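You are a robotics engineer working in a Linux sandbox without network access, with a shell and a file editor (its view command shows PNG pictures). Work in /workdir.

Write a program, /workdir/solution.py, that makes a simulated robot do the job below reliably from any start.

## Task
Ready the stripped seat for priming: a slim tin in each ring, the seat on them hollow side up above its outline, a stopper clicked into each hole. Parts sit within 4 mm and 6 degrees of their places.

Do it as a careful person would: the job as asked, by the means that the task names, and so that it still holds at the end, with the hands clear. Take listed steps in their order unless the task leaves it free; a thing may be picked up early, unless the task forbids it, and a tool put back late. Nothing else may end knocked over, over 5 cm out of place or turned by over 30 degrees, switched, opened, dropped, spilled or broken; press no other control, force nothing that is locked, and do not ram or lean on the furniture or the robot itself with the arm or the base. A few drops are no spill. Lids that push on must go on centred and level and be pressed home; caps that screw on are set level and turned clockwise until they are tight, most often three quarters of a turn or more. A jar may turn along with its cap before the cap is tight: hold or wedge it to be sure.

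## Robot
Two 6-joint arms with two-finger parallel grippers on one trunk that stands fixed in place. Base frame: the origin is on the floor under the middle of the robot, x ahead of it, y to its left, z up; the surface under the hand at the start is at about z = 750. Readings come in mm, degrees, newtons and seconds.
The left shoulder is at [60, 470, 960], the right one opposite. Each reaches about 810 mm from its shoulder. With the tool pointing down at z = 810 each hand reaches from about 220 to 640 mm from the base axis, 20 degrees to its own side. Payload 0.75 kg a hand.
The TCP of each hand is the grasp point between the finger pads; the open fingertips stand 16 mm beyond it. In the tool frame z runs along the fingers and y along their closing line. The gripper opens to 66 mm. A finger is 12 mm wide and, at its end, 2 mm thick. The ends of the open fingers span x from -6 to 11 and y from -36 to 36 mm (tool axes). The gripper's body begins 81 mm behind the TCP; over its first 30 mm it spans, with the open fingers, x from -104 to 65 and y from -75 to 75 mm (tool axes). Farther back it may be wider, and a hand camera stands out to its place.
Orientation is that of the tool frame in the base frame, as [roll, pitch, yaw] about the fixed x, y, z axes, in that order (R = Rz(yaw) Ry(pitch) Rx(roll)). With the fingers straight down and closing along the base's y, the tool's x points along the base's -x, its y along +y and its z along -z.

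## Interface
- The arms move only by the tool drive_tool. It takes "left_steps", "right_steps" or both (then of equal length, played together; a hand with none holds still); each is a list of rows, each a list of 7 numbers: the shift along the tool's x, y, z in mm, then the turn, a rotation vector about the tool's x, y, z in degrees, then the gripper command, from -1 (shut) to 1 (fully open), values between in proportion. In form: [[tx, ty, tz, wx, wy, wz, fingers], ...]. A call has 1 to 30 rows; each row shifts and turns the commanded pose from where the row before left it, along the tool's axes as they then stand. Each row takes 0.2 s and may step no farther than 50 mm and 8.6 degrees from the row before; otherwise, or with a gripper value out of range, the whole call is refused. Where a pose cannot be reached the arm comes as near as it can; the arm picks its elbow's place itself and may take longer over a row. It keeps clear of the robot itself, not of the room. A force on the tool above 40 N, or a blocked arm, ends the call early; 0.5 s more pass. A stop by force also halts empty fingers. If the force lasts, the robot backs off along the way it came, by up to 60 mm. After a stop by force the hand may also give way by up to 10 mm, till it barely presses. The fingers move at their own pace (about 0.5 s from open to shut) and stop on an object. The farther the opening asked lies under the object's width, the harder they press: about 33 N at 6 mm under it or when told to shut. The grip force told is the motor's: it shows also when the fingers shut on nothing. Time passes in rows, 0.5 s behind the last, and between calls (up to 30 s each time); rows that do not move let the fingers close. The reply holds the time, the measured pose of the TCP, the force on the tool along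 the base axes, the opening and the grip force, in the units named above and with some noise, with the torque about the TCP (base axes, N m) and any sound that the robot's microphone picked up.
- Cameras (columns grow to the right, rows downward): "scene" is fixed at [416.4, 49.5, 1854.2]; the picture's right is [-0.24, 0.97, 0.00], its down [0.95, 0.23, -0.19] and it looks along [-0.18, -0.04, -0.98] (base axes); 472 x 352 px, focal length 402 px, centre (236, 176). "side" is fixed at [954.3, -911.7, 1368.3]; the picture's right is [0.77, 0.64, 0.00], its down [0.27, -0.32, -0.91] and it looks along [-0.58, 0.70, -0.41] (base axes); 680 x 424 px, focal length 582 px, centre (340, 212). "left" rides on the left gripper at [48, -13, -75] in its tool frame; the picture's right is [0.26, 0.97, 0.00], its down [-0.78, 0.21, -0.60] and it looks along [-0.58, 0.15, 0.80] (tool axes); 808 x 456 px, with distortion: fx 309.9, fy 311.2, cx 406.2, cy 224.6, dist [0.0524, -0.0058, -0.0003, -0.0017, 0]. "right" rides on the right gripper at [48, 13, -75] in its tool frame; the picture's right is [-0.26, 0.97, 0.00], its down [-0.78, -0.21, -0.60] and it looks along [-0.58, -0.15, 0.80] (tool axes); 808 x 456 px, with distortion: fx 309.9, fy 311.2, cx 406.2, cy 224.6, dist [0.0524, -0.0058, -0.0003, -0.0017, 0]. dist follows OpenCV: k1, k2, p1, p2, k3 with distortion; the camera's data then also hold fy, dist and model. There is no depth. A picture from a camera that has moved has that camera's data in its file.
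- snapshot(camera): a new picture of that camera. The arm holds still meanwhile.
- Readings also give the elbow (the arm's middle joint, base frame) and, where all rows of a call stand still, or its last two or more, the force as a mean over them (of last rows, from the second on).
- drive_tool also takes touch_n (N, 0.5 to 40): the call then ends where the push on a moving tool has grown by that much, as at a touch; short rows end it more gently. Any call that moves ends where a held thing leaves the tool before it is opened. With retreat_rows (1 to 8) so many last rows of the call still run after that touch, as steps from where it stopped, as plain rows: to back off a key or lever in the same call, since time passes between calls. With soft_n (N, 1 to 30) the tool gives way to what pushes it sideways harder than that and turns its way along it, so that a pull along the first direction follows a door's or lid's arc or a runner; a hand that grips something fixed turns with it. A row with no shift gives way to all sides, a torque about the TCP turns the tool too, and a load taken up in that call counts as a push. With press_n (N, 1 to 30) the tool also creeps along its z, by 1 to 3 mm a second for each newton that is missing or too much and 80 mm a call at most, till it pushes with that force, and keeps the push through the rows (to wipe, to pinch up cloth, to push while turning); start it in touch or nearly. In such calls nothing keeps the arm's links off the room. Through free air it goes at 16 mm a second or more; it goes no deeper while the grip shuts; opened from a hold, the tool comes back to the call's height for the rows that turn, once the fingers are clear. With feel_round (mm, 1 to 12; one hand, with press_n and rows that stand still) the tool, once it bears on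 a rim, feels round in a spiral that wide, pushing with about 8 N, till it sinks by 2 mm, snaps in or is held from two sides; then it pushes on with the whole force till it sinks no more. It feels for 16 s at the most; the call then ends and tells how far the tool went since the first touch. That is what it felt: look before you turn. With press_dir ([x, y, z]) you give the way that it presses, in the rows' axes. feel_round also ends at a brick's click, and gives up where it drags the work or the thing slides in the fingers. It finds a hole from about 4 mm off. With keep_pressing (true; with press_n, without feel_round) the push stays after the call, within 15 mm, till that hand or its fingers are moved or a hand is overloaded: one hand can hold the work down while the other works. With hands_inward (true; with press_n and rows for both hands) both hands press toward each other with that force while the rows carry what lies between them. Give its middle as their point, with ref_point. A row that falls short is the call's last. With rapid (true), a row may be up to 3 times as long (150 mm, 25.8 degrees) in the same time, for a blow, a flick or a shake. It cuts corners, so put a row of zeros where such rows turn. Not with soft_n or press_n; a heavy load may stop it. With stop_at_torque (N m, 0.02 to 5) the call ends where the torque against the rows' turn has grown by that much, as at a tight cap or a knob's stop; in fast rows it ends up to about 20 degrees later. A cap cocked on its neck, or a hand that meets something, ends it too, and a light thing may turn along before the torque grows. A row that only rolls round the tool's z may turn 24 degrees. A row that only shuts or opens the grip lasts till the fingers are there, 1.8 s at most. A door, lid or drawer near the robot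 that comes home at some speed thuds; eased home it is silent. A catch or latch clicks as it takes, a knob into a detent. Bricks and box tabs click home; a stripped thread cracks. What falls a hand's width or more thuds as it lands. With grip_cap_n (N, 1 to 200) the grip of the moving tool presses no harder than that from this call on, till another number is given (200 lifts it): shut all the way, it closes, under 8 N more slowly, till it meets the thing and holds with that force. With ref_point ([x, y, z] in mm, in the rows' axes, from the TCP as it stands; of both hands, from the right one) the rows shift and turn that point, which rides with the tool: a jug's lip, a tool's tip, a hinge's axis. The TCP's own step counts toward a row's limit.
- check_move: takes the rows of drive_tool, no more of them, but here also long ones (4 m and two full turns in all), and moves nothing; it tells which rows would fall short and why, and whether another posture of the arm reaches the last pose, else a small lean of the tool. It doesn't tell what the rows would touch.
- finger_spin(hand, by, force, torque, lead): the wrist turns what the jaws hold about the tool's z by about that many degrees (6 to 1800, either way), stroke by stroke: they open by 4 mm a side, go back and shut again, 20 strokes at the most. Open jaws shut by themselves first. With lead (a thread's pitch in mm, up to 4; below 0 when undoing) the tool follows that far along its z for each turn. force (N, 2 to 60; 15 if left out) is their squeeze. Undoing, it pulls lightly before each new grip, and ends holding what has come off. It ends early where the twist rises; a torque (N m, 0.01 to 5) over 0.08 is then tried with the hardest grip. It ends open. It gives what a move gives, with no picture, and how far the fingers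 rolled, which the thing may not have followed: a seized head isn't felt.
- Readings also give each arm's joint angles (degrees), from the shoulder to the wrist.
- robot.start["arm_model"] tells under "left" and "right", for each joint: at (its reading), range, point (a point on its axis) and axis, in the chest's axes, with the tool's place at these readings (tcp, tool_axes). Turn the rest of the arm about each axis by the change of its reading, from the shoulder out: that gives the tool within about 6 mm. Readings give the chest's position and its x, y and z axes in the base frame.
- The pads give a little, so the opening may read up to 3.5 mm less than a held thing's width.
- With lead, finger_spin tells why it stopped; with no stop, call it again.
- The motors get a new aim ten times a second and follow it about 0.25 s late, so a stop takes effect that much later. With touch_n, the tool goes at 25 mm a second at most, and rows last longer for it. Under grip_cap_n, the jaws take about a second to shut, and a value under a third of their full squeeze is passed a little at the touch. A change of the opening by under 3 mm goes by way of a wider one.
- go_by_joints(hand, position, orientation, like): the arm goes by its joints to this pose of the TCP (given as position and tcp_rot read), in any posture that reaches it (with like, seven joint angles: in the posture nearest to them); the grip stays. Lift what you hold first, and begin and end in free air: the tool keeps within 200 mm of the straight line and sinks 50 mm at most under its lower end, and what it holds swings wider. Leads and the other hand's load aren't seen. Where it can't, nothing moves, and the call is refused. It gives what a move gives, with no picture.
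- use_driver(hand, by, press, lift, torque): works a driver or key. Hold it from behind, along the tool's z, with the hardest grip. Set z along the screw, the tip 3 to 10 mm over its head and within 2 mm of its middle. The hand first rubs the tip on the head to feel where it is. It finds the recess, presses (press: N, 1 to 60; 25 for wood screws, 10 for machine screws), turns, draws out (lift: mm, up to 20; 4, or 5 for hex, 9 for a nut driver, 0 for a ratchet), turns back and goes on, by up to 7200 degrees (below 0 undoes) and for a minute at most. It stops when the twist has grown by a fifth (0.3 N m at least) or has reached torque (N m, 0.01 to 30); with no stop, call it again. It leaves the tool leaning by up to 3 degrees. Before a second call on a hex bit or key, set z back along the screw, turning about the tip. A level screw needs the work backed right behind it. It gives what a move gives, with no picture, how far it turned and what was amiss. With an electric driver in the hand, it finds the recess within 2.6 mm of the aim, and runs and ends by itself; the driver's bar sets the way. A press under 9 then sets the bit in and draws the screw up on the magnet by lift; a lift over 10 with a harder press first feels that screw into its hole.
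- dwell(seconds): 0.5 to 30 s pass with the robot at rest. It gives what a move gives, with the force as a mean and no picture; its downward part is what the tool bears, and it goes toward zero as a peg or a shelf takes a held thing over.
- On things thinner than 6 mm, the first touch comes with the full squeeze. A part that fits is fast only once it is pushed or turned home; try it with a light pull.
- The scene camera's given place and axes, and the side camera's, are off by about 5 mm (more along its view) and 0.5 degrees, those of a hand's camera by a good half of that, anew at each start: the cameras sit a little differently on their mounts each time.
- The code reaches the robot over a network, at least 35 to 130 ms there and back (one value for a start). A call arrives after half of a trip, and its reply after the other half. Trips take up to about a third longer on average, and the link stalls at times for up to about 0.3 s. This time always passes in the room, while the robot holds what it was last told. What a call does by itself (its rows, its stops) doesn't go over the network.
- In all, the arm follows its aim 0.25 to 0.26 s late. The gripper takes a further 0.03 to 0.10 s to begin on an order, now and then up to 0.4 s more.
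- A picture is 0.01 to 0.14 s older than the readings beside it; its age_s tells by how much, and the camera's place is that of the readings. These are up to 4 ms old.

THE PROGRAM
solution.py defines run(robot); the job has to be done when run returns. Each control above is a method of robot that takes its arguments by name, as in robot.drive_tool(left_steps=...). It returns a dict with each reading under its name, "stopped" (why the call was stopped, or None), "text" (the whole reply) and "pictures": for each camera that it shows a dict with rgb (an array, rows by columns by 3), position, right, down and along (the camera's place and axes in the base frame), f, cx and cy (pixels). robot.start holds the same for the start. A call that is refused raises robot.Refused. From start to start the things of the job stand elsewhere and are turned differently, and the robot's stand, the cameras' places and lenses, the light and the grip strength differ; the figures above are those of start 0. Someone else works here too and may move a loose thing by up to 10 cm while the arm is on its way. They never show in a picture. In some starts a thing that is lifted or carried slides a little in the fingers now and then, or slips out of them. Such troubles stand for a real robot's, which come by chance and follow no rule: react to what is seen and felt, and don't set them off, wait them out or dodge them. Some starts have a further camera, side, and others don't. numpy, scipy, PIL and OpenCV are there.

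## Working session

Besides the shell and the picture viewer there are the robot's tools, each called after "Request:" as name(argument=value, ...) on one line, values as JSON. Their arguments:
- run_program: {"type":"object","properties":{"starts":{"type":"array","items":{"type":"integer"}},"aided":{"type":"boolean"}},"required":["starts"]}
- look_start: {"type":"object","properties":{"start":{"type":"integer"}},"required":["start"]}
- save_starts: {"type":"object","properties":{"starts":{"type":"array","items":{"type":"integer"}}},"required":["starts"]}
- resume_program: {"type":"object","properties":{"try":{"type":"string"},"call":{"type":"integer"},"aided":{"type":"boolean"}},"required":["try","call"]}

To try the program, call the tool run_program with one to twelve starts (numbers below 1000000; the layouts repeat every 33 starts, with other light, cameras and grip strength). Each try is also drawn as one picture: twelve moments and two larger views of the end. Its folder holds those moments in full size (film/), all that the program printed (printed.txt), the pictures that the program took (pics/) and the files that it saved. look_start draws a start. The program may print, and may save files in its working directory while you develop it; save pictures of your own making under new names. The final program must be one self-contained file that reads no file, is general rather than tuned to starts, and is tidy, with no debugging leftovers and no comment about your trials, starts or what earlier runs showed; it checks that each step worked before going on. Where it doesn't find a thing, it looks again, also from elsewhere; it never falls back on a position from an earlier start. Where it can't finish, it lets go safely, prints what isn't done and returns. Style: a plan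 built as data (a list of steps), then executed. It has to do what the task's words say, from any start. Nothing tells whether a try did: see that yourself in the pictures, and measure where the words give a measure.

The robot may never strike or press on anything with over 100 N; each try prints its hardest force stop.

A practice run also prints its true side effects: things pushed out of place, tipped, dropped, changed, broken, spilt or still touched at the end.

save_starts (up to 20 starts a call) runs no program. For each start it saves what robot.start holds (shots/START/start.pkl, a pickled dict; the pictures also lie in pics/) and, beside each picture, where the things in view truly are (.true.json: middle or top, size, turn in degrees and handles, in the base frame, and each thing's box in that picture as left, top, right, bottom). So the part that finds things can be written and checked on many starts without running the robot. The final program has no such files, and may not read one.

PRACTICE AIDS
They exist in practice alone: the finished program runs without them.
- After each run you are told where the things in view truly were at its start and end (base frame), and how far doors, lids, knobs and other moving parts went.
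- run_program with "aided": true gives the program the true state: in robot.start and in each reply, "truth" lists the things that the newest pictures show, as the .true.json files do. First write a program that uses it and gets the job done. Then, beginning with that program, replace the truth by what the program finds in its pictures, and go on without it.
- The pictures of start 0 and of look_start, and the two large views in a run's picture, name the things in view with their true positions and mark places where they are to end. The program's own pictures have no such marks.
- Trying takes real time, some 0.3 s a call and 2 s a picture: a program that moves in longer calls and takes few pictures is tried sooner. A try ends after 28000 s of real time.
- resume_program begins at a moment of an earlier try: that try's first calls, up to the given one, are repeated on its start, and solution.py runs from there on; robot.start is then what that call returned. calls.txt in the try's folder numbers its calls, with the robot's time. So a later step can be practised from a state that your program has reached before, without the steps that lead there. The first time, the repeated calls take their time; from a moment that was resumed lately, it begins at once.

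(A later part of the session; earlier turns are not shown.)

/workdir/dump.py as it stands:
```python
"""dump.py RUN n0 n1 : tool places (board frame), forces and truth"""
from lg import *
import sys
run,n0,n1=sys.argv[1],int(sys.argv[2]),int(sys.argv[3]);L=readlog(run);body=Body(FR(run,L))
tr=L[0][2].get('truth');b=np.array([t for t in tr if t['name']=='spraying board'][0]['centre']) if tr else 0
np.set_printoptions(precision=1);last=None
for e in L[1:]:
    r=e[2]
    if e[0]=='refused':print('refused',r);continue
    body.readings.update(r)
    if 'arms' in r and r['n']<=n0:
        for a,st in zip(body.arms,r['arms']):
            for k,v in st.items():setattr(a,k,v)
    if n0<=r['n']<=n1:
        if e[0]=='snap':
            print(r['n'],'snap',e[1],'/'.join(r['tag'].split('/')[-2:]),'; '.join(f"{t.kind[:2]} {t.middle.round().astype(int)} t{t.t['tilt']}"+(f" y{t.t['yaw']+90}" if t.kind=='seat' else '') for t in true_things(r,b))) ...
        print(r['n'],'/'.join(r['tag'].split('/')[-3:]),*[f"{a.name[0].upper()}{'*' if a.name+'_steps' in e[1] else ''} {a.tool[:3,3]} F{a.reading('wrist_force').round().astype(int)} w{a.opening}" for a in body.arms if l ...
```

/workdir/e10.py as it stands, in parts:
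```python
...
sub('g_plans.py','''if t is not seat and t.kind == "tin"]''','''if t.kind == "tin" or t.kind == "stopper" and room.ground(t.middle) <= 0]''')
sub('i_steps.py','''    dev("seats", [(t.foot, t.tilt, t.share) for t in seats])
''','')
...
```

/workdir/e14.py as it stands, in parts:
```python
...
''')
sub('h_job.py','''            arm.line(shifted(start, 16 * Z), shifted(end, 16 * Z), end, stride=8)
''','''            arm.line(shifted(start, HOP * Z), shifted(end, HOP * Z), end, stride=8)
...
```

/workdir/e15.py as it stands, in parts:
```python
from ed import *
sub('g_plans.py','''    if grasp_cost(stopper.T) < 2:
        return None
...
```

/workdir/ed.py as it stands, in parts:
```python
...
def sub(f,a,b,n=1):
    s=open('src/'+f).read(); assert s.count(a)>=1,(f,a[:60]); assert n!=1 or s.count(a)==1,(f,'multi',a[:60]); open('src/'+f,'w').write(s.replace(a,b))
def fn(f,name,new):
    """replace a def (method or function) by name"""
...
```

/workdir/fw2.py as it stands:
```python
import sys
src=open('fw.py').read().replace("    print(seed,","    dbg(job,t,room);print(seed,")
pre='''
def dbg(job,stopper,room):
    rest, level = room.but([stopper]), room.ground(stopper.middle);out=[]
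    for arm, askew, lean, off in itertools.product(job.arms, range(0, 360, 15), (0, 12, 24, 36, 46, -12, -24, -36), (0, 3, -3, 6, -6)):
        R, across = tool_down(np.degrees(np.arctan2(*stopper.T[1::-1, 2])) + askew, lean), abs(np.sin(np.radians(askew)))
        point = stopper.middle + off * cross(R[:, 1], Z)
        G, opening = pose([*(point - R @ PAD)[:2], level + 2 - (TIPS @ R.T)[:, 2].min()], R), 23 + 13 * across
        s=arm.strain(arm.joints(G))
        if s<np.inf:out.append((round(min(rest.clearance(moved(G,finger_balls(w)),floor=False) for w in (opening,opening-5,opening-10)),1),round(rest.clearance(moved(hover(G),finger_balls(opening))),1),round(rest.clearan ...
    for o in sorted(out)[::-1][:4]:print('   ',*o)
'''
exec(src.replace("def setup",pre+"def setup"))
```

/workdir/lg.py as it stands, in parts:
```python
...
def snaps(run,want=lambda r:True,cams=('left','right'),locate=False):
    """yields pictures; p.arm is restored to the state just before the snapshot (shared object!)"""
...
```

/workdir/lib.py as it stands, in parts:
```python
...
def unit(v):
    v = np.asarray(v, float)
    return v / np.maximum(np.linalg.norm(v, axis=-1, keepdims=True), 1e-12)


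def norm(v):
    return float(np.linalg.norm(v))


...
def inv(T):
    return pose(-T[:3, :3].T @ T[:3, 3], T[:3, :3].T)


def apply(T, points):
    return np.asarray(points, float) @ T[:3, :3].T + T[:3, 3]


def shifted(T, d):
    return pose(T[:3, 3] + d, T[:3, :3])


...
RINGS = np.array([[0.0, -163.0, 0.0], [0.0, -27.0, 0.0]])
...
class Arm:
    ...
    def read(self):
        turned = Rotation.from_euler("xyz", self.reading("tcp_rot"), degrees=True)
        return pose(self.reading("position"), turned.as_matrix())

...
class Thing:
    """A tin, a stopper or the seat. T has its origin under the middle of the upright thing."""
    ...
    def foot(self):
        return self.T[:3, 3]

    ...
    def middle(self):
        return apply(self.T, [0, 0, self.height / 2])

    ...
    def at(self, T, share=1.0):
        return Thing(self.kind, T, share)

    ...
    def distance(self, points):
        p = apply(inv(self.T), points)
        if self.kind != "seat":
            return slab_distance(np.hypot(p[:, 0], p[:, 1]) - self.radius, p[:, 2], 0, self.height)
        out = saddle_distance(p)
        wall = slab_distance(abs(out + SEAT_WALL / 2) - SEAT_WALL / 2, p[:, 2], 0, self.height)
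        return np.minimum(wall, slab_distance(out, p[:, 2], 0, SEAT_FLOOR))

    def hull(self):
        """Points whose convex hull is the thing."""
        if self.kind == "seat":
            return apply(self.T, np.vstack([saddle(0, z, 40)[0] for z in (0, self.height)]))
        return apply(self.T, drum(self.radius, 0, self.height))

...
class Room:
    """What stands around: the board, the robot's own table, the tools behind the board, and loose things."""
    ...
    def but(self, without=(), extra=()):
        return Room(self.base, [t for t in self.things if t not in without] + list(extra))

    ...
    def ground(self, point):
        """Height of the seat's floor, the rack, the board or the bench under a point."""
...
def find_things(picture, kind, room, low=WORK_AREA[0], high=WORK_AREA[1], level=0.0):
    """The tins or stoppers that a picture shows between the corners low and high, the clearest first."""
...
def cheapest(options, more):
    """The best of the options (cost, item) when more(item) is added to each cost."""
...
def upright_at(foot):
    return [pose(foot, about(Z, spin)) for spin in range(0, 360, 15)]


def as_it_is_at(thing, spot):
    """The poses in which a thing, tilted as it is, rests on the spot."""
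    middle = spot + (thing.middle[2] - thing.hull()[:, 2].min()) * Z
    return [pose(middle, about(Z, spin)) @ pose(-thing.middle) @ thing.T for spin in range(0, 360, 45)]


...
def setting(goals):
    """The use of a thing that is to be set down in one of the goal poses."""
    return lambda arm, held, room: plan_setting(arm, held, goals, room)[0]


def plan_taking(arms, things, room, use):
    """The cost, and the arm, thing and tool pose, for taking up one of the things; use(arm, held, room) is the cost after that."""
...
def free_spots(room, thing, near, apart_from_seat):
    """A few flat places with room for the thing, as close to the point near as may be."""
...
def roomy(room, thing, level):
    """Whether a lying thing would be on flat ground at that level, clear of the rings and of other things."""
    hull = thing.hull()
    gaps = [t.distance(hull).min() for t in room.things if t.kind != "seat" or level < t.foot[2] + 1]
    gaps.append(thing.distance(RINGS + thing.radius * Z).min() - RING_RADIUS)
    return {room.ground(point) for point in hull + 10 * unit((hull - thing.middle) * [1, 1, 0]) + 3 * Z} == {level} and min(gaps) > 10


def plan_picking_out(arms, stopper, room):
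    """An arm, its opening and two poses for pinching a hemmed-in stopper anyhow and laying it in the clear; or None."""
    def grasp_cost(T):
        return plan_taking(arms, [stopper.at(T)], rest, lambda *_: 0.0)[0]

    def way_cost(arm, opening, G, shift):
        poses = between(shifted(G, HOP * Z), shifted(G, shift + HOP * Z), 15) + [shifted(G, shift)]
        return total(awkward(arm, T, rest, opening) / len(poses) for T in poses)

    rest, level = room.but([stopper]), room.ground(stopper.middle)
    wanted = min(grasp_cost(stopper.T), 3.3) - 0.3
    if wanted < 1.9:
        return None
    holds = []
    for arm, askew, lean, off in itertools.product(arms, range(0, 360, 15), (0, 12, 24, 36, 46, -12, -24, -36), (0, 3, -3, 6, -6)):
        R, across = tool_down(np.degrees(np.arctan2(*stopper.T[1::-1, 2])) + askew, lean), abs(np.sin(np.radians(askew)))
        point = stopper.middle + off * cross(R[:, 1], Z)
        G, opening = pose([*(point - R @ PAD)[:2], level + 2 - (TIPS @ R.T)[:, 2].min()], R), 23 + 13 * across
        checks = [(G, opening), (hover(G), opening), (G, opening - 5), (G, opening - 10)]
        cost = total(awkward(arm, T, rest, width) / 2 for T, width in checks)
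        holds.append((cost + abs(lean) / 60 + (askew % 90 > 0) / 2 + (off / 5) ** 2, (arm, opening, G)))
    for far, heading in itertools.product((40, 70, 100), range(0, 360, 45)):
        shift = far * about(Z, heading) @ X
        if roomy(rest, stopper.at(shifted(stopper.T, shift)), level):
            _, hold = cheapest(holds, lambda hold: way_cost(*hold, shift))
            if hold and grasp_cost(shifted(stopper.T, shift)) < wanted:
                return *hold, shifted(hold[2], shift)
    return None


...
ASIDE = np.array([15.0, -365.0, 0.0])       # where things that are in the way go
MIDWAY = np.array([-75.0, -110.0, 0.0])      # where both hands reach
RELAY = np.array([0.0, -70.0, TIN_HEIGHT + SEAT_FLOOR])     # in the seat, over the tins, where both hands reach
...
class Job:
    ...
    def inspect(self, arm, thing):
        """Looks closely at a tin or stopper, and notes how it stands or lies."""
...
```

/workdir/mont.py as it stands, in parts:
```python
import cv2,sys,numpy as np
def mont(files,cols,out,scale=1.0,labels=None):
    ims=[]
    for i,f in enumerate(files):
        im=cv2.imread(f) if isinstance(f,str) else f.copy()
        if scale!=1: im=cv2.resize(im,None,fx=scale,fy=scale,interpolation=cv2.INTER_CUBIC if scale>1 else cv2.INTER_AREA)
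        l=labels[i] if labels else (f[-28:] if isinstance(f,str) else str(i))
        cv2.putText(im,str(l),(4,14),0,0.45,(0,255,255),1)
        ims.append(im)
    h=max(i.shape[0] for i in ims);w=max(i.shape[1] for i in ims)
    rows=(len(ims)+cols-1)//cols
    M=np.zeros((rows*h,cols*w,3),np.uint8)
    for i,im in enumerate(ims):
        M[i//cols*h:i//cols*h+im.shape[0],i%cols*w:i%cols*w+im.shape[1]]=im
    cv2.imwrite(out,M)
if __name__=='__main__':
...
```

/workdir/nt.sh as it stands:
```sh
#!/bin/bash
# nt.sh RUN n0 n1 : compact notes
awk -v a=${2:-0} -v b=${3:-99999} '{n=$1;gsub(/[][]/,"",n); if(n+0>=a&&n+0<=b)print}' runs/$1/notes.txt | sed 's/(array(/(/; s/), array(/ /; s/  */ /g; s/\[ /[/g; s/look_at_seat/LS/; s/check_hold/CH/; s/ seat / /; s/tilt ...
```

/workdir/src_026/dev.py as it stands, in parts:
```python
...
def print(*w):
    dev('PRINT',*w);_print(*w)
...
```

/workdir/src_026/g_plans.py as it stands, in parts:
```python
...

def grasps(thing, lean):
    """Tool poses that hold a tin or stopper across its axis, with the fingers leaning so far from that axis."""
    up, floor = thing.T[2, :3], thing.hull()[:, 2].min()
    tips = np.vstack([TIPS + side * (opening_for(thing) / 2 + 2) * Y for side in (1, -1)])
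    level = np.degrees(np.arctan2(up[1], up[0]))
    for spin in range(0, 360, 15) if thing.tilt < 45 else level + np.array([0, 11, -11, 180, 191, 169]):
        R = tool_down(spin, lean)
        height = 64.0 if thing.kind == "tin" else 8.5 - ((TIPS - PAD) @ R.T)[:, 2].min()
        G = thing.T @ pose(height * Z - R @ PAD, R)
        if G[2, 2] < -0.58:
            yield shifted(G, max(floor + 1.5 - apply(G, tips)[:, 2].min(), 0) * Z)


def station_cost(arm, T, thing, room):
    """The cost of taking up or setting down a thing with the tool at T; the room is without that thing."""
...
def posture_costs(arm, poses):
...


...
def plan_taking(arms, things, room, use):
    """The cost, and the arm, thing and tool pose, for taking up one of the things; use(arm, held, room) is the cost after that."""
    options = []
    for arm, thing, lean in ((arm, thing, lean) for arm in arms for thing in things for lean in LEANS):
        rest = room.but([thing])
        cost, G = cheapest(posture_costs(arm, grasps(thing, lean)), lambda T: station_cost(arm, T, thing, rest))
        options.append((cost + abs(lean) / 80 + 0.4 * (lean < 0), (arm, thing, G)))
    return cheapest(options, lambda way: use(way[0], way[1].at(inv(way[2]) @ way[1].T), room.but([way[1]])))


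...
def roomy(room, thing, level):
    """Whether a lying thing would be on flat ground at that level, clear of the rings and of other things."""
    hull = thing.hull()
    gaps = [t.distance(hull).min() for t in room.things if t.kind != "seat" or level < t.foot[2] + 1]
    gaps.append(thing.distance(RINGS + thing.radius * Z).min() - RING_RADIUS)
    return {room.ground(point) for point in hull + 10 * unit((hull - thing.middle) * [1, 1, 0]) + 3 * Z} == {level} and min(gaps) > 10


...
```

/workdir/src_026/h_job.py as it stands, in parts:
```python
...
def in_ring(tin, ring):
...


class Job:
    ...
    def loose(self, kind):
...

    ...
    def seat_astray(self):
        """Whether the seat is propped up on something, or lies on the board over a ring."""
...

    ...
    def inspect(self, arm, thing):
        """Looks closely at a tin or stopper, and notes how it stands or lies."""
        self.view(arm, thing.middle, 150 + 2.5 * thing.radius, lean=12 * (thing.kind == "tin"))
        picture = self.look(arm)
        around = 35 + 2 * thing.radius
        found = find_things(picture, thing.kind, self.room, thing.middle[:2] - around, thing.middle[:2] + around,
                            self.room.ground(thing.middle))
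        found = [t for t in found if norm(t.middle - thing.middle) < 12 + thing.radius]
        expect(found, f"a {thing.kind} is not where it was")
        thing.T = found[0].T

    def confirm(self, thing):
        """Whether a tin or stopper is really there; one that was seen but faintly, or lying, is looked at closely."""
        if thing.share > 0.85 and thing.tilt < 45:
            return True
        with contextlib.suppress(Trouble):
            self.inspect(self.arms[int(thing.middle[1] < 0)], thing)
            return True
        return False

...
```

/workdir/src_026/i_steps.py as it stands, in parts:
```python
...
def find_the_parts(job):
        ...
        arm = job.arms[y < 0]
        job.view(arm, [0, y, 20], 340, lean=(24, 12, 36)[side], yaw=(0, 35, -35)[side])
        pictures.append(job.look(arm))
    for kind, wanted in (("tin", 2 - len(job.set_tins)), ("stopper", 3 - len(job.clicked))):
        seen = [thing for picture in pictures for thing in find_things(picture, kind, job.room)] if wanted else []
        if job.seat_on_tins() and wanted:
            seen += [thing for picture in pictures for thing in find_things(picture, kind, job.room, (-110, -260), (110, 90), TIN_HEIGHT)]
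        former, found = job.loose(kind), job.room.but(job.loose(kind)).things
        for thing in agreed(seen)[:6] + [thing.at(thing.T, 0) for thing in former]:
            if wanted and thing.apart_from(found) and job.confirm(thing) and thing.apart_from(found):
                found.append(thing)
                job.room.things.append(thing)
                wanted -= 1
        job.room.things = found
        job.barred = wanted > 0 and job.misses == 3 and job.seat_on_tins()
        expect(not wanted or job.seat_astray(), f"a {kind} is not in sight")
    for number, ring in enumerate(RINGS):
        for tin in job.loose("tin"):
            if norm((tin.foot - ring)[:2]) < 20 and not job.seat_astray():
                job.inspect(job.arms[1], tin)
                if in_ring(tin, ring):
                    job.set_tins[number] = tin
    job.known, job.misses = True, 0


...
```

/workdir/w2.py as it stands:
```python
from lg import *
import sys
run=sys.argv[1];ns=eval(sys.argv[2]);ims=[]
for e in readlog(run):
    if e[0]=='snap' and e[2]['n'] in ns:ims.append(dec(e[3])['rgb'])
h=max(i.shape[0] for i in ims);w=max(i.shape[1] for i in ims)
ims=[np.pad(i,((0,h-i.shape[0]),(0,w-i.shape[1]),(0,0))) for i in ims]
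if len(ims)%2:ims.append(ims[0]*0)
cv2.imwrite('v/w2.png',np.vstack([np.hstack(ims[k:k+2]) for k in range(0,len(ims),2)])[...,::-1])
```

```bash
cd /workdir; ./nt.sh 026_start23 0 140 | grep -vE "\] (CH|LS)" | cut -c1-120 | sed 's/ clock.*//' ; python3 w2.py 026_start4 "[$(./nt.sh 026_start4 400 700 | grep 'inspect left st' | tail -1 | sed 's/\].*//; s/\[//')]"; ./nt.sh 026_start4 250 420 | grep -E "pick_out|==|PRINT|INJ" | sed 's/ clock.*//'
```

```text
[0] == the board is found
[21] == the parts are found
[32] inspect right st [-107.9 -445.8 2.9] | err [1.1 -1.8 -1.1] tilt 0
[32] [-24.9 324.9 8. ] yaw 3.3 | err [0.1 0.9 0. ] yaw 3.0
[32] tin [23.9 -248.6 46.1] tilt 1 | err [-1.1 0.4 0.1] tilt 0
[32] tin [46.6 -488.7 36.9] tilt 1 | err [-1.4 1.3 -0.1] tilt 0
[32] st [108.8 -234.7 13.3] tilt 1 | err [-0.2 1.3 0.3] tilt 0
[32] st [124.7 -221.7 -3. ] tilt 1 | err [15.7 14.3 -16. ] tilt 0
[32] st [-107.9 -445.8 2.9] | err [1.1 -1.8 -1.1] tilt 0
[32] == no st is in the way
[34] inspect right tin [24.5 -249.2 45.4] tilt 1 | err [-0.5 -0.2 -0.6] tilt 0
[59] inspect right tin [2.3 -365.4 44.5] tilt 1 | err [0.3 0.6 -1.5] tilt 0
[59] == no st is in the way
[61] inspect right st [109.8 -233.1 8.8] tilt 1 | err [0.8 2.9 -4.2] tilt 0
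[90] inspect right st [89.7 -321.3 13.8] tilt 1 | err [0.7 1.7 0.8] tilt 0
[90] == no st is in the way
[90] PRINT Not yet so that no st is in the way: no hand can get at a st that is in the way.
[90] == the parts are found
[99] [-24.8 324.7 8. ] yaw 3.3 | err [0.2 0.7 0. ] yaw 3.0
[99] tin [46.6 -489.1 36.4] tilt 1 | err [-1.4 0.9 -0.6] tilt 0
[99] tin [1.7 -367. 45.6] tilt 1 | err [-0.3 0. -0.4] tilt 0
[99] st [88.2 -323.8 13.1] tilt 1 | err [-0.8 -0.8 0.1] tilt 0
[99] st [-101.6 -329.3 13.3] tilt 1 | err [0.4 1.7 0.3] tilt 0
[99] st [178.6 339.6 -5.8] tilt 1 | err [89.6 662.6 -18.8] tilt 0
[99] == no st is in the way
[99] PRINT Not yet so that no st is in the way: no hand can get at a st that is in the way.
[99] == the parts are found
[116] inspect right st [-102.2 -331.4 13.9] | err [-0.2 -0.4 0.9] tilt 0
[116] [-24.9 324.7 8. ] yaw 3.3 | err [0.1 0.7 0. ] yaw 3.0
[116] tin [0.8 -365.3 44.4] tilt 1 | err [-1.2 1.7 -1.6] tilt 0
[116] tin [47. -488. 36.7] tilt 2 | err [-1. 2. -0.3] tilt 0
[116] st [94.6 -325. 7.9] tilt 1 | err [5.6 -2. -5.1] tilt 0
[116] st [-109. -442.8 4.4] tilt 1 | err [0. 1.2 0.4] tilt 0
[116] st [-102.2 -331.4 13.9] | err [-0.2 -0.4 0.9] tilt 0
[116] == a tin stands in each ring
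[118] inspect right tin [47.7 -491.3 35.8] | err [-0.3 -1.3 -1.2] tilt 0
[253] == a st is clicked into the near rear hole
[270] INJECT drop st 25 of 27
[272] PRINT Not yet so that a st is clicked into the near rear hole: the right arm was stopped on its way.
[277] == the parts are found
[294] == a st is clicked into the near rear hole
[341] == a st is clicked into the nose hole
[341] pick_out False st [-72.1 -47.8 99.7] tilt 90 | err [-1.1 1.2 -2.3] tilt 92
[341] == the bars the way to no st
[377] == the parts are found
[404] == no st is in the way
[411] pick_out False st [-83. 153.5 9.4] tilt 90 | err [-0. -1.5 -0.6] tilt 92
[411] PRINT Not yet so that no st is in the way: no hand can get at a st that is in the way.
[411] == the parts are found
```

View /workdir/v/w2.png

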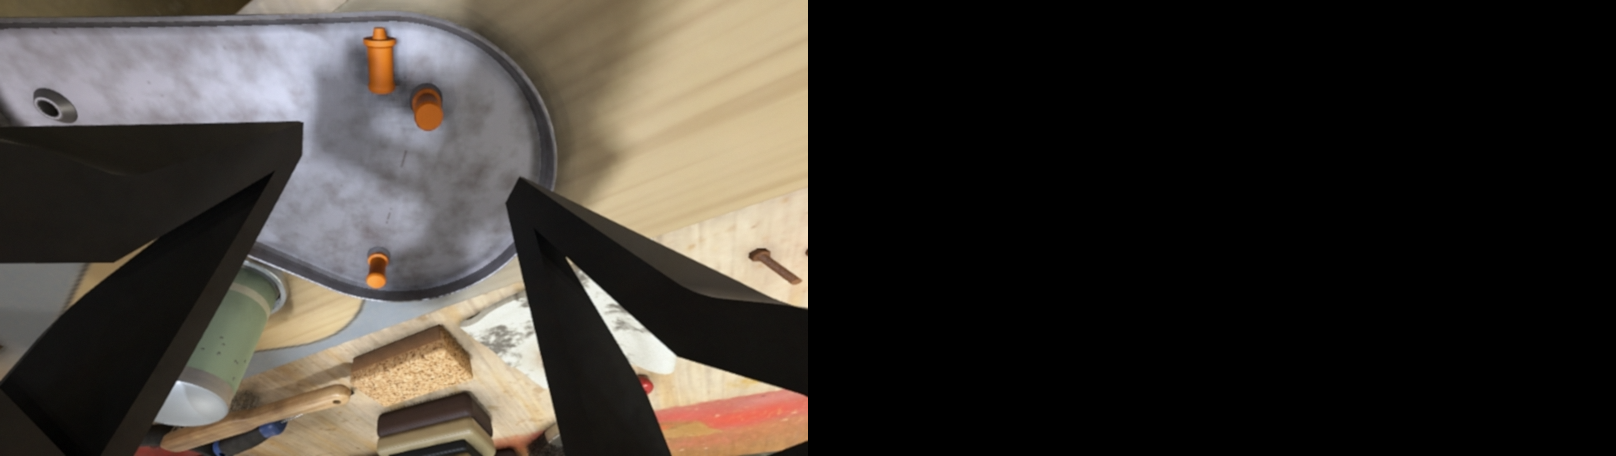

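```bash
cd /workdir; cat src/f_sight.py; cat lg.py
```

```text
# ---------------------------------------------------------------- finding things in pictures

EDGES = {"tin": tin_edges, "stopper": stopper_edges, "seat": seat_edges}
WORK_AREA = np.array([[-160.0, -700.0], [190.0, 560.0]])


def flat_matches(picture, edges, z, low, high, yaws, count=4, cell=3.0):
    """The poses, between the corners low and high at the height z, where a flat model best meets edges."""
    pad = int(np.linalg.norm(edges.points[:, :2], axis=1).max() / cell) + 2
    grid, uv, shown = picture.level_grid(np.subtract(low, pad * cell), np.add(high, pad * cell), z, cell)
    slopes = np.array([np.gradient(gain * cv2.GaussianBlur(picture.channel(name, uv), (0, 0), 0.7))
                       for name, gain in GAINS])
    merits = []
    for a in np.arange(12) * np.pi / 12:
        merit = np.minimum(np.linalg.norm(slopes[:, 0] * np.cos(a) + slopes[:, 1] * np.sin(a), axis=0) / 0.05, 1)
        merits.append((cv2.GaussianBlur(merit, (0, 0), 1) - cv2.GaussianBlur(merit, (0, 0), 6)) * shown)
    rows, columns = np.array(shown.shape) - 2 * pad
    found = []
    for R in (about(Z, yaw) for yaw in yaws):
        across, cells = edges.across @ R.T, np.rint(edges.points @ R.T / cell).astype(int) + pad
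        ways = np.rint(np.arctan2(across[:, 1], across[:, 0]) * 12 / np.pi).astype(int) % 12
        score = sum(merits[way][i:i + rows, j:j + columns] for way, (i, j, _) in zip(ways, cells))
        for _ in range(2):
            i, j = np.unravel_index(score.argmax(), score.shape)
            found.append((score[i, j], pose(grid[i + pad, j + pad], R)))
            score[max(i - 15, 0):i + 15, max(j - 15, 0):j + 15] = -np.inf
    return [T for _, T in sorted(found, key=lambda match: -match[0])[:count]]


def find_board(picture):
    """The board's pose in the base frame, from a fixed camera; None if it doesn't show."""
    best = 0, None
    for T in flat_matches(picture, BOARD, BENCH_IN_BASE - BENCH, (250, -250), (750, 400), range(-15, 16, 3), 6):
        fit = Fit([(picture, lambda eye: BOARD, lambda x: inv(picture.T) @ nudged(T, x), None)], spread([4, 4, 6], [0.4, 0.4, 1.5]))
        if fit.found[0] > max(best[0], 100) and fit.share[0] > 0.35:
            best = fit.found[0], nudged(T, fit.x)
    return best[1]


def fit_thing(picture, thing, prior):
    """The thing moved to where the picture shows it; its share tells how many of its edges were met."""
    centre = thing.height / 2 * Z
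    start = thing.T @ pose(centre)
    fit = Fit([(picture, EDGES[thing.kind], lambda x: inv(picture.T) @ nudged(start, x) @ pose(-centre), None)], prior)
    return thing.at(nudged(start, fit.x) @ pose(-centre), fit.found[0] / (fit.found[0] / max(fit.share[0], 1e-6) + 6))


def fit_held(picture, mount, held, opening, down):
    """The held tin or stopper, in the tool's frame, moved to where the hand's camera shows it.

    It may have slid the way down or turned between the pads, but is taken to have stayed unless the picture says otherwise.
    """
    centre, doubt, best = pose(held.height / 2 * Z), 1.6 + held.height / 30, (-1, held)
    for slide, tilt in itertools.product((0, 0.13, 0.26, 0.39), (0, -14, 14, -28, 28)):
        start = nudged(held.T @ centre, np.r_[slide * held.height * down * [1, 0, 1], np.radians(tilt) * Y])

        def model(eye):
            edges = EDGES[held.kind](eye)
            return edges[~behind_a_finger(apply(start @ inv(centre), edges.points), mount[:3, 3], opening)]

        fit = Fit([(picture, model, lambda x: inv(mount) @ nudged(start, x) @ inv(centre), 0 * picture.hidden)],
                  spread([doubt, 0.4, doubt], [1, 5, 1]))
        thing = held.at(nudged(start, fit.x) @ inv(centre))
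        thing.share = fit.share[0] * (fit.found[0] > 20)
        change = norm(thing.middle - held.middle) / held.height + angle(thing.T[:3, 2], held.T[:3, 2]) / 100
        best = max(best, (fit.found[0] * fit.share[0] * np.exp(-0.7 * change), thing), key=lambda option: option[0])
        if best[1].share > 0.68:
            break
    return best[1]


def find_seat(picture, z, low, high):
    """The seat, hollow side up with its underside at the height z; None if it doesn't show."""
    rim = Edges(*saddle(-2, 0, 120), "any")
    seats = [fit_thing(picture, Thing("seat", shifted(T, -12 * Z)), spread([4, 4, 2], [1, 1, 3]))
             for T in flat_matches(picture, rim, z + 12, low, high, range(0, 360, 4))]
    seat = max(seats, key=lambda seat: seat.share)
    return seat if seat.share > 0.4 else None


def colour_spots(picture, kind, z, low, high):
    """Places at the height z where the colour of a tin's label or of a stopper stands out."""
    channel, cell, width, least = {"tin": ("green", 4.0, 130, 0.035), "stopper": ("orange", 1.5, 26, 0.12)}[kind]
    grid, uv, shown = picture.level_grid(low, high, z, cell)
    if not shown.any():
        return []
    colour = picture.channel(channel, uv)
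    colour[~shown] = np.median(colour[shown])
    colour = cv2.GaussianBlur(colour, (0, 0), 2.0)
    disc = cv2.getStructuringElement(cv2.MORPH_ELLIPSE, (int(width / cell) | 1,) * 2)
    excess = colour - np.maximum(cv2.morphologyEx(colour, cv2.MORPH_OPEN, disc), np.median(colour[shown]))
    spots = []
    while excess.max() > least and len(spots) < 8:
        peak = np.unravel_index(excess.argmax(), excess.shape)
        near = np.linalg.norm(grid - grid[peak], axis=2) < 0.45 * width + 8
        spots.append(np.average(grid[near], axis=0, weights=np.maximum(excess[near] - excess[peak] / 2, 0)))
        excess[near] = 0
    return spots


def identify(picture, kind, spot, room):
    """The tin or stopper that shows in the direction of spot, standing or lying, as it fits best."""
    radius, height = Thing.SIZES[kind]
    sight = unit(spot - picture.T[:3, 3])
    depth = 1.0 + norm(spot - picture.T[:3, 3]) / 150

    def resting(rise):
        """The thing's middle if that is so high above the ground."""
        for level in room.levels():
            middle = spot + sight * (level + rise - spot[2]) / sight[2] + (kind == "tin") * 12 * unit(sight * [1, 1, 0])
            if room.ground(middle) >= level - 1:
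                break
        return middle

    wide = radius / 3 + 1
    standing = Thing(kind, pose(resting(height / 2) - height / 2 * Z))
    tilt = 5.0 if kind == "tin" else 1.5
    best = fit_thing(picture, standing, spread([wide, wide, depth], [tilt, tilt, 0.1]))
    best.share += 0.05
    for heading in range(0, 360, 45) if best.share < 0.85 else ():
        lying = Thing(kind, along(resting(radius), about(Z, heading) @ X) @ pose(-height / 2 * Z))
        best = max(best, fit_thing(picture, lying, spread([wide, wide, depth], [3, 3, 14])), key=lambda t: t.share)
    return best


def find_things(picture, kind, room, low=WORK_AREA[0], high=WORK_AREA[1], level=0.0):
    """The tins or stoppers that a picture shows between the corners low and high, the clearest first."""
    found = [identify(picture, kind, spot, room) for spot in colour_spots(picture, kind, level + Thing.SIZES[kind][1] / 2.5, low, high)]
    kept = []
    for thing in sorted(found, key=lambda thing: -thing.share):
        if thing.share > 0.4 and thing.apart_from(kept):
            kept.append(thing)
    return kept


def agreed(seen):
    """One thing for each place where the pictures show one, the best supported first; its share is that support."""
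    groups = []
    for thing in sorted(seen, key=lambda thing: -thing.share):
        group = next((g for g in groups if norm(thing.middle - g[0].middle) < 12 + 1.2 * thing.radius), None)
        if group:
            group.append(thing)
        else:
            groups.append([thing])
    for group in groups:
        group[0].share = sum(thing.share ** 2 for thing in group)
    return sorted((group[0] for group in groups), key=lambda thing: -thing.share)
from lib import *
import pickle,glob,json
from mont import mont
from rp import dg,dec,true_things,draw,ba
np.set_printoptions(precision=2,suppress=True,linewidth=200)
def readlog(run): return [e for f in sorted(glob.glob(f'runs/{run}/log*.pkl')) for e in pickle.load(open(f,'rb'))]
class FR:
    def __init__(s,run,L):
        s.start=dict(L[0][2]);s.start['pictures']={}
        for f in glob.glob(f'runs/{run}/pics/000_*.png'):
            c=json.load(open(f[:-4]+'.json'));c['rgb']=cv2.imread(f)[...,::-1].copy();s.start['pictures'][f.split('000_')[-1][:-4]]=c
    def snapshot(s,camera): return {'pictures':{camera:s.c}}
def snaps(run,want=lambda r:True,cams=('left','right'),locate=False):
    """yields pictures; p.arm is restored to the state just before the snapshot (shared object!)"""
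    L=readlog(run);f=FR(run,L);body=Body(f)
    tr=L[0][2].get('truth');b=np.array([t for t in tr if t['name']=='spraying board'][0]['centre']) if tr else np.zeros(3)
    for e in L:
        if e[0]!='snap' or e[1] not in cams or 'arms' not in e[2] or not want(e[2]):continue
        r=e[2];body.readings.update(r);f.c=dec(e[3])
        for a,st in zip(body.arms,r['arms']):
            for k,v in st.items():setattr(a,k,copy.deepcopy(v))
            a.held=st['held'] and Thing(*st['held'])
        if e[1] in('left','right'):
            a=body.arms[e[1]=='right'];p=a.snap();p.arm=a
        else:p=body.snap(e[1]);p.T=r['scene'];a=None
        p.things=[Thing(*t) for t in r['things']];p.true=true_things(r,b);p.tag=r['tag'];p.n=r['n'];p.run=run;p.name=e[1];p.r=r;p.body=body
        if a:
            p.held=a.held
            if locate:p.fit=a.locate(p,[t.hull() for t in p.true])
            p.tool=a.tool;p.mount=a.mount.copy()
        yield p
```

```bash
cd /workdir; cat > w8.py <<'EOF'
import glob,re,sys,numpy as np
n=bad=0
for f in sorted(glob.glob('runs/02[0-9]_start*/notes.txt')):
    for l in open(f):
        m=re.match(r'\[(\d+)\] +(tin|stopper) \[(.*?)\] tilt (\d+) *\| (?:err \[(.*?)\] tilt (\S+)|unseen)',l)
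        if m:
            n+=1;e=np.array(m[5].split(),float) if m[5] else None
            if e is not None and (np.linalg.norm(e)>7 or abs(min(int(m[4]),180-int(m[4]))-min(float(m[6]),180-float(m[6])))>30):bad+=1;print(f.split('/')[1],m[1],m[2],' '.join(m[3].split()),m[4],'|',e,m[6])
print(n,bad)
EOF
python3 w8.py | cut -c1-120 | tail -60
```

```text
022_start43 69 tin 65. -302.2 52. 0 | [-1.   3.8  6. ] 0
022_start44 30 stopper -106.6 16.3 18.6 1 | [-0.6 -9.7  5.6] 0
022_start44 312 stopper 174.8 322.5 4.1 87 | [ 115.8  346.5 -103.9] 0
022_start47 30 stopper -12.2 -27.7 6.1 94 | [ 2.8  4.3 -6.9] 0
022_start47 188 stopper -15.8 -46.2 22.2 0 | [ -0.8 -14.2   9.2] 0
022_start47 229 stopper 34.8 -383.6 -1. 89 | [ 8.8 -1.6 -8. ] 92
022_start47 307 stopper 34.8 -383.8 -0.9 89 | [ 8.8 -1.8 -7.9] 92
022_start50 30 stopper 168.9 -356. 0.9 90 | [ 147.9 -128.   -12.1] 0
022_start50 166 stopper 17.5 -361.8 19.3 0 | [0.5 3.2 6.3] 0
022_start50 303 stopper 30.2 -365.7 2. 92 | [ 13.2  -0.7 -11. ] 0
022_start50 322 stopper 175.9 -338.8 -1.1 89 | [158.9  26.2 -14.1] 0
022_start56 30 stopper 125.2 -221.2 -3.5 0 | [ 16.2  14.8 -16.5] 0
022_start64 186 tin 9.7 -102.6 34.3 98 | [-2.3  5.4  6.3] 90
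022_start64 208 tin 9.7 -102.6 34.3 98 | [-2.3  5.4  6.3] 90
022_start64 225 tin 10.2 -101.9 36.5 97 | [-1.8  6.1  8.5] 90
022_start64 225 stopper 43.8 -392. 20.3 1 | [0.8 3.  7.3] 0
022_start64 242 tin 10.1 -101.9 36.1 97 | [-1.9  6.1  8.1] 90
022_start64 242 stopper 177.8 339.4 -6.3 1 | [129.8 678.4 -19.3] 0
022_start64 259 tin 9.8 -102.4 35. 98 | [-2.2  5.6  7. ] 90
022_start64 259 stopper 43.8 -392. 20.6 1 | [0.8 3.  7.6] 0
022_start64 276 tin 30.2 -116.5 30. 89 | [18.2 -8.5  2. ] 90
022_start64 276 stopper 43.7 -392. 20.4 1 | [0.7 3.  7.4] 0
022_start64 293 tin 9.9 -102.3 35.2 98 | [-2.1  5.7  7.2] 90
022_start64 310 tin 9.5 -102.8 33.7 98 | [-2.5  5.2  5.7] 90
022_start64 310 stopper 43.7 -391.9 20.4 1 | [0.7 3.1 7.4] 0
022_start64 310 stopper 39.9 -333.6 19. 2 | [-8.1  5.4  6. ] 0
022_start64 327 tin 30.9 -116.8 29.8 90 | [18.9 -8.8  1.8] 90
022_start64 327 stopper 45.4 -392.9 9.9 90 | [ 2.4  2.1 -3.1] 0
022_start64 346 tin 9.8 -102.5 34.4 98 | [-2.2  5.5  6.4] 90
022_start64 346 stopper 43.8 -391.9 20.6 1 | [0.8 3.1 7.6] 0
022_start64 363 tin 9.7 -102.4 34.8 97 | [-2.3  5.6  6.8] 90
023_start66 475 stopper 36.6 -38.3 113.8 1 | [-21.4 -12.3   5.8] 0
023_start69 235 stopper 66.2 -319.6 18.5 2 | [-9.8  1.4  5.5] 0
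023_start69 285 stopper 68.1 -325.6 20. 1 | [-7.9 -4.6  7. ] 0
023_start77 403 tin 71.9 -48.6 46.3 7 | [18.9 -4.6 12.3] 98
024_start69 407 stopper 81.5 -436.2 8.7 1 | [-8.5  4.8  4.7] 0
025_start16 88 tin 90.7 -50.7 28.3 90 | [12.7 18.3  0.3] 90
025_start19 443 stopper -49.6 294.2 5.1 1 | [ -0.6  12.2 -10.9] 0
025_start4 480 stopper -11.2 37.3 15.4 2 | [-4.2 -0.7  5.4] 92
026_start23 32 stopper 124.7 -221.7 -3. 1 | [ 15.7  14.3 -16. ] 0
026_start23 99 stopper 178.6 339.6 -5.8 1 | [ 89.6 662.6 -18.8] 0
026_start23 116 stopper 94.6 -325. 7.9 1 | [ 5.6 -2.  -5.1] 0
026_start23 330 stopper 40. -31.7 113.7 1 | [-20.   -7.7   5.7] 0
026_start23 387 stopper 177.3 336.9 -5.3 1 | [ 117.3  359.9 -113.3] 0
026_start26 248 stopper 72.8 -1.9 97.6 1 | [ 22.8  35.1 -10.4] 0
026_start30 386 stopper 38.5 -33.7 113.6 1 | [-19.5 -11.7   5.6] 0
026_start30 440 stopper 38.1 -34.8 114.1 1 | [-21.9 -12.8   6.1] 0
026_start30 457 stopper 65.6 -37.8 100.9 1 | [  5.6 -15.8  -7.1] 0
026_start33 223 stopper 64.2 -25.3 102.6 1 | [18.2 10.7 -5.4] 0
026_start36 252 stopper 49.4 -29.2 115.4 1 | [0.4 1.8 7.4] 0
026_start4 294 stopper -72.5 -50. 109.5 1 | [-2.5  0.   7.5] 92
026_start4 404 stopper -77.5 150.8 12.4 2 | [ 5.5 -4.2  2.4] 92
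026_start4 472 stopper -77.5 150.9 12.3 2 | [ 5.5 -4.1  2.3] 92
026_start4 498 stopper -77.7 150.8 12.6 2 | [ 5.3 -4.2  2.6] 92
026_start4 566 stopper -77.4 150.8 12.3 2 | [ 5.6 -4.2  2.3] 92
026_start4 613 stopper -77.6 150.8 12.3 2 | [ 5.4 -4.2  2.3] 92
026_start4 639 stopper -77.4 150.8 12.3 2 | [ 5.6 -4.2  2.3] 92
026_start4 686 stopper -77.6 150.7 12.3 2 | [ 5.4 -4.3  2.3] 92
026_start40 30 tin 4.6 -284.2 54.3 1 | [-2.4  2.8  8.3] 0
1354 61
```

```bash
cd /workdir; cat > w9.py <<'EOF'
from lg import *
import sys
for run in sorted(glob.glob(f'runs/{sys.argv[1]}_start*')):
    run=run[5:]
    for p in snaps(run,lambda r:'confirm' in r['tag'],locate=True):
        room=Room(p.arm.base,[t for t in p.things if t.kind=='seat'])
        d=unit(p.T[:3,:3]@(p.mount[:3,:3].T@unit([-0.22,0,1])))
        for kind in('stopper','tin'):
            c=p.T[:3,3]+d*(150+2.5*Thing.SIZES[kind][0]);a=35+2*Thing.SIZES[kind][0]
            for t in find_things(p,kind,room,c[:2]-a,c[:2]+a,room.ground(c+10*Z)):
                if norm(t.middle-c)>30+t.radius:continue
                e=min([norm(u.middle-t.middle) for u in p.true if u.kind==kind],default=999)
                print(run,p.n,kind,t.middle.round(),round(t.tilt),'share %.2f'%t.share,'err %.0f'%e,flush=True)
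EOF
(timeout 550 python3 w9.py 026 > /tmp/a.txt 2>&1 & timeout 550 python3 w9.py 025 > /tmp/b.txt 2>&1; wait); cat /tmp/a.txt /tmp/b.txt > /tmp/c.txt; wc -l /tmp/c.txt; awk '$NF>7' /tmp/c.txt | head -30; awk '$NF<=7{print $3, $(NF-2)}' /tmp/c.txt | sort -k2 -n | awk '{a[$1]=a[$1]" "$2}END{for(k in a)print k,a[k]}' | cut -c1-500
```

```text
75 /tmp/c.txt
025_start5 310 stopper [ 67. -10.  98.] 85 share 0.41 err 23
tin  0.66 0.66 0.68 0.79 0.80 0.83 0.88 0.88 0.93 0.96
stopper  0.71 0.71 0.71 0.71 0.72 0.72 0.72 0.72 0.72 0.73 0.73 0.73 0.73 0.73 0.74 0.74 0.74 0.74 0.74 0.75 0.75 0.75 0.75 0.76 0.76 0.76 0.76 0.76 0.77 0.77 0.78 0.78 0.78 0.79 0.79 0.79 0.79 0.79 0.81 0.81 0.82 0.82 0.82 0.82 0.83 0.83 0.83 0.83 0.83 0.83 0.84 0.84 0.84 0.84 0.85 0.86 0.87 0.87 0.87 0.87 0.88 0.88 0.90 0.94
```

```bash
cd /workdir; cat > w10.py <<'EOF'
from lg import *
import sys,time
exec(open('fw2.py').read().split("pre='''")[1].split("'''")[0])
class J:pass
for p in snaps(sys.argv[1],lambda r:r['n'] in eval(sys.argv[2])):
    room=Room(p.arm.base,p.things);j=J();j.arms=p.body.arms
    for t in p.things:
        if t.kind=='stopper' and t.tilt>45:
            t0=time.time();w=plan_picking_out(j.arms,t,room);print(p.n,t.middle,apply(inv(p.things[0].T),t.middle),t.T[:3,2],w and (w[0].name,w[1],(w[3]-w[2])[:3,3]),time.time()-t0);dbg(j,t,room)
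EOF
python3 dump.py 026_start4 335 341 | grep snap | cut -c1-60; python3 dump.py 026_start4 405 420 | grep snap | cut -c1-60;  python3 w10.py 026_start4 "[341,414,415,416]"
```

```text
335 click_a_stopper/push_in/slide L [ 16.3  -2.  111.7] F[-1
341 snap right click_a_stopper/look_at_seat se [  0 -86 100]
406 snap right inspect/look se [-58  80   8] t0 y-45.0; ti [
411 snap left inspect/look se [-58  80   8] t0 y-45.0; ti [ 
414 snap scene find_the_parts/overview se [-58  80   8] t0 y
416 snap right find_the_parts/look se [-58  80   8] t0 y-45.
418 snap right find_the_parts/look se [-58  80   8] t0 y-45.
420 snap right find_the_parts/look se [-58  80   8] t0 y-45.
341 [-71.52 -48.15  99.69] [-72.72  34.98   7.74] [0.96 0.26 0.01] None 1.207667350769043
    2.3 43.5 70 right 0 24 0 0.0 0.0
    2.3 43.4 63 right 15 36 6 0.1 0.0
    2.3 43.0 65 right 0 36 3 0.0 0.0
    2.3 42.3 67 right 15 24 6 0.0 0.0
416 [-83.02 153.46   9.44] [-69.75  33.73   9.44] [ 0.87 -0.5  -0.  ] None 1.4951715469360352
    2.3 43.5 55 left 15 36 3 0.3 0.1
    2.3 42.3 55 left 15 36 6 0.3 0.1
    2.2 44.0 70 left 0 24 -3 0.3 0.0
    2.2 42.8 65 left 15 24 3 0.0 0.0
```

```bash
cd /workdir; cat > w11.py <<'EOF'
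from lg import *
import sys,time
for p in snaps(sys.argv[1],lambda r:r['n'] in eval(sys.argv[2])):
    room=Room(p.arm.base,p.things);arms=p.body.arms
    for a in arms:a.held=None
    for t in p.things:
        if t.kind=='stopper' and t.tilt>45:
            c,w=plan_taking(arms,[t],room,lambda *_:0.);print(p.n,c,w and (w[0].name,w[2][:3,2],(inv(w[2])@t.T)[:3,2]))
            rest=room.but([t]);aside=free_spots(room,t,ASIDE,100);midway=free_spots(room,t,MIDWAY,-np.inf);print(aside,midway)
            use=setting([T for spot in ([RELAY] if p.n<400 else midway[:1])+aside[:1] for T in upright_at(spot)])
            for x in (0, 65, -65):
                levels = {y: rest.ground(np.array([x, y, 200])) for y in (-340, -260, -180, -95, -20, 60)}
                g0=[T for y, level in levels.items() for T in as_it_is_at(t, np.array([x, y, level])) if roomy(rest, t.at(T), level)]
                g1=[T for T in g0 if plan_taking(arms, [t.at(T)], rest, use)[0] < 5]
                print(x,len(g0),len(g1),[T[:3,3].round() for T in g1][:8],g1 and plan_taking(arms,[t],room,setting(g1))[0],plan_taking(arms,[t],room,setting(g0))[0])
EOF
python3 w11.py 026_start4 "[341,416]" | cut -c1-420
```

```text
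341 inf None
[array([  15., -365.,    0.]), array([  60., -395.,    0.]), array([  60., -335.,    0.])] [array([ -90., -110.,    0.]), array([ -90., -215.,    0.]), array([ 90., -95.,   0.])]
0 24 9 [array([  11., -346.,    7.]), array([   6., -329.,    7.]), array([  -3., -327.,    7.]), array([   6., -249.,    7.]), array([  -3., -247.,    7.]), array([  11., -101.,  103.]), array([ 13., -92., 103.]), array([  6., -84., 103.])] inf inf
65 32 7 [array([  76., -346.,    7.]), array([  78., -337.,    7.]), array([  71., -329.,    7.]), array([  62., -327.,    7.]), array([  71., -249.,    7.]), array([  62., -247.,    7.]), array([68., 47.,  7.])] inf inf
-65 18 6 [array([ -54., -186.,    7.]), array([ -52., -177.,    7.]), array([ -59., -169.,    7.]), array([-62.,  47.,   7.]), array([-54.,  54.,   7.]), array([-52.,  63.,   7.])] inf inf
416 inf None
[array([  15., -365.,    0.]), array([  60., -395.,    0.]), array([  60., -335.,    0.])] [array([ -90., -110.,    0.]), array([ -90., -215.,    0.]), array([ 90., -95.,   0.])]
0 32 11 [array([   3., -353.,    7.]), array([  11., -346.,    7.]), array([   6., -329.,    7.]), array([  -3., -327.,    7.]), array([  11., -266.,    7.]), array([  13., -257.,    7.]), array([   6., -249.,    7.]), array([  -3., -247.,    7.])] inf inf
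65 40 9 [array([  68., -353.,    7.]), array([  76., -346.,    7.]), array([  78., -337.,    7.]), array([  71., -329.,    7.]), array([  62., -327.,    7.]), array([  71., -249.,    7.]), array([  62., -247.,    7.]), array([  71., -169.,    7.])] inf inf
-65 26 12 [array([ -62., -193.,    7.]), array([ -54., -186.,    7.]), array([ -52., -177.,    7.]), array([ -59., -169.,    7.]), array([ -68., -167.,    7.]), array([ -54., -101.,    7.]), array([-52., -92.,   7.]), array([-59., -84.,   7.])] inf inf
```

```bash
cd /workdir; cat > w12.py <<'EOF'
from lg import *
import sys,time,lib,inspect
src=inspect.getsource(plan_picking_out).replace("        if roomy(rest, stopper.at(shifted(stopper.T, shift)), level):\n            _, hold = cheapest(holds, lambda hold: way_cost(*hold, shift))\n","        if roomy(rest, stopper.at(shifted(stopper.T, shift)), level):\n            _, hold = cheapest(holds, lambda hold: way_cost(*hold, shift));print(shift,_,grasp_cost(shifted(stopper.T, shift)),sum(c<np.inf for c,h in holds))\n")
exec(src)
for p in snaps(sys.argv[1],lambda r:r['n'] in eval(sys.argv[2])):
    room=Room(p.arm.base,p.things);arms=p.body.arms
    for t in p.things:
        if t.kind=='stopper' and t.tilt>45:print(p.n,plan_picking_out(arms,t,room))
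EOF
python3 w12.py 026_start4 "[341,416]" | cut -c1-200
```

```text
[ 28.28 -28.28   0.  ] 1.5222250262123402 inf 46
[ 49.5 -49.5   0. ] 1.4507334791260922 inf 46
[70.71 70.71  0.  ] 1.8219119970764455 inf 46
[ 70.71 -70.71   0.  ] 1.4190511838818354 inf 46
341 None
[ -0. -40.   0.] 1.6632348310614862 inf 60
[ 28.28 -28.28   0.  ] 1.6632348310614862 inf 60
[70.  0.  0.] 1.6300768894535476 inf 60
[ -0. -70.   0.] 1.5935569819633202 inf 60
[ 49.5 -49.5   0. ] 1.5935569819633202 inf 60
[100.   0.   0.] 1.5872216856924712 inf 60
[  -0. -100.    0.] 1.5587180574142372 inf 60
[ 70.71 -70.71   0.  ] 1.5750838260094857 inf 60
416 None
```

```bash
cd /workdir; cat > e16.py <<'EOF'
from ed import *
sub('g_plans.py','''def grasps(thing, lean):''','''def grasps(thing, lean, ground):''')
sub('g_plans.py','''    up, floor = thing.T[2, :3], thing.hull()[:, 2].min()
''','''    up, floor = thing.T[2, :3], max(thing.hull()[:, 2].min(), ground + 0.3)
''')
sub('g_plans.py','''        cost, G = cheapest(posture_costs(arm, grasps(thing, lean)), lambda T: station_cost(arm, T, thing, rest))
''','''        poses = grasps(thing, lean, room.ground(thing.middle))
        cost, G = cheapest(posture_costs(arm, poses), lambda T: station_cost(arm, T, thing, rest))
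''')
sub('g_plans.py','''    gaps = [t.distance(hull).min() for t in room.things if t.kind != "seat" or level < t.foot[2] + 1]
''','''    gaps = [t.distance(hull).min() for t in room.things if level < (t.foot[2] + 1 if t.kind == "seat" else t.middle[2])]
''')
sub('h_job.py','''        found = [t for t in found if norm(t.middle - thing.middle) < 12 + thing.radius]
''','''        found = [t for t in found if norm(t.middle - thing.middle) < 12 + thing.radius and t.share > 0.47]
''')
fn('h_job.py','confirm','''    def confirm(self, thing):
        """Whether a close look, with the nearer hand or else the other, shows that a tin or stopper is really there."""
        for arm in self.arms[::-1] if thing.middle[1] < 0 else self.arms:
            with contextlib.suppress(Trouble):
                self.inspect(arm, thing)
                return True
        return False
''')
sub('i_steps.py','''    for number, ring in enumerate(RINGS):
        for tin in job.loose("tin"):
            if norm((tin.foot - ring)[:2]) < 20 and not job.seat_astray():
                job.inspect(job.arms[1], tin)
                if in_ring(tin, ring):
                    job.set_tins[number] = tin
''','''    if not job.seat_astray():
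        job.set_tins.update({number: tin for tin in job.loose("tin") for number, ring in enumerate(RINGS) if in_ring(tin, ring)})
''')
sub('i_steps.py','''[thing.at(thing.T, 0) for thing in former]''','''former''')
EOF
cat ed.py; python3 e16.py; ./build.sh; grep -n "grasps(" src/*.py; grep -n -A8 "def confirm" src/h_job.py; python3 w12.py 026_start4 "[341,416]" | cut -c1-100 | head; python3 w11.py 026_start4 "[341,416]" | cut -c1-100 | grep -E "^(341|416)"
```

```text
import re
def sub(f,a,b,n=1):
    s=open('src/'+f).read(); assert s.count(a)>=1,(f,a[:60]); assert n!=1 or s.count(a)==1,(f,'multi',a[:60]); open('src/'+f,'w').write(s.replace(a,b))
def fn(f,name,new):
    """replace a def (method or function) by name"""
    s=open('src/'+f).read(); m=re.search(r'^( *)def '+name+r'\(.*?(?=^\n*(?:(?!\1 )[ ]*\S)|\Z)',s,re.S|re.M)
    L=s.split('\n');i=[k for k,l in enumerate(L) if re.match(r' *def '+name+r'\(',l)];assert len(i)==1,(name,i);i=i[0]
    ind=len(L[i])-len(L[i].lstrip());j=i+1
    while j<len(L) and (not L[j].strip() or len(L[j])-len(L[j].lstrip())>ind):j+=1
    while not L[j-1].strip():j-=1
    if new: L[i:j]=new.strip('\n').split('\n')
    else:
        while j<len(L) and not L[j].strip():j+=1
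        L[i:j]=[]
    open('src/'+f,'w').write('\n'.join(L))
src/g_plans.py:144:def grasps(thing, lean, ground):
src/g_plans.py:191:        poses = grasps(thing, lean, room.ground(thing.middle))
148:    def confirm(self, thing):
149-        """Whether a close look, with the nearer hand or else the other, shows that a tin or stopper is really there."""
150-        for arm in self.arms[::-1] if thing.middle[1] < 0 else self.arms:
151-            with contextlib.suppress(Trouble):
152-                self.inspect(arm, thing)
153-                return True
154-        return False
155-
156-    def check_hold(self, arm, picture):
341 None
416 None
341 1.7673271029150945 ('right', array([ 0.01,  0.  , -1.  ]), array([-1.,  0.,  0.]))
416 1.8381232356197592 ('left', array([ 0.21, -0.12, -0.97]), array([-0.97,  0.  ,  0.24]))
```

```bash
cd /workdir; sed -i "s/lambda r:'confirm' in r\['tag'\]/lambda r:'inspect' in r['tag']/" w9.py; (timeout 560 python3 w9.py 026 > /tmp/a.txt 2>&1 & timeout 560 python3 w9.py 024 > /tmp/b.txt 2>&1; wait); cat /tmp/a.txt /tmp/b.txt > /tmp/c.txt; wc -l /tmp/c.txt; awk '$NF>7' /tmp/c.txt | head -30; awk '$NF<=7 && $(NF-2)<0.62' /tmp/c.txt | head -30
```

```text
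399 /tmp/c.txt
026_start23 373 stopper [ 69. -16. 105.] 92 share 0.53 err 11
026_start31 93 tin [  55. -142.   29.] 90 share 0.41 err 21
024_start41 333 stopper [ 10. -61. 103.] 87 share 0.44 err 13
```

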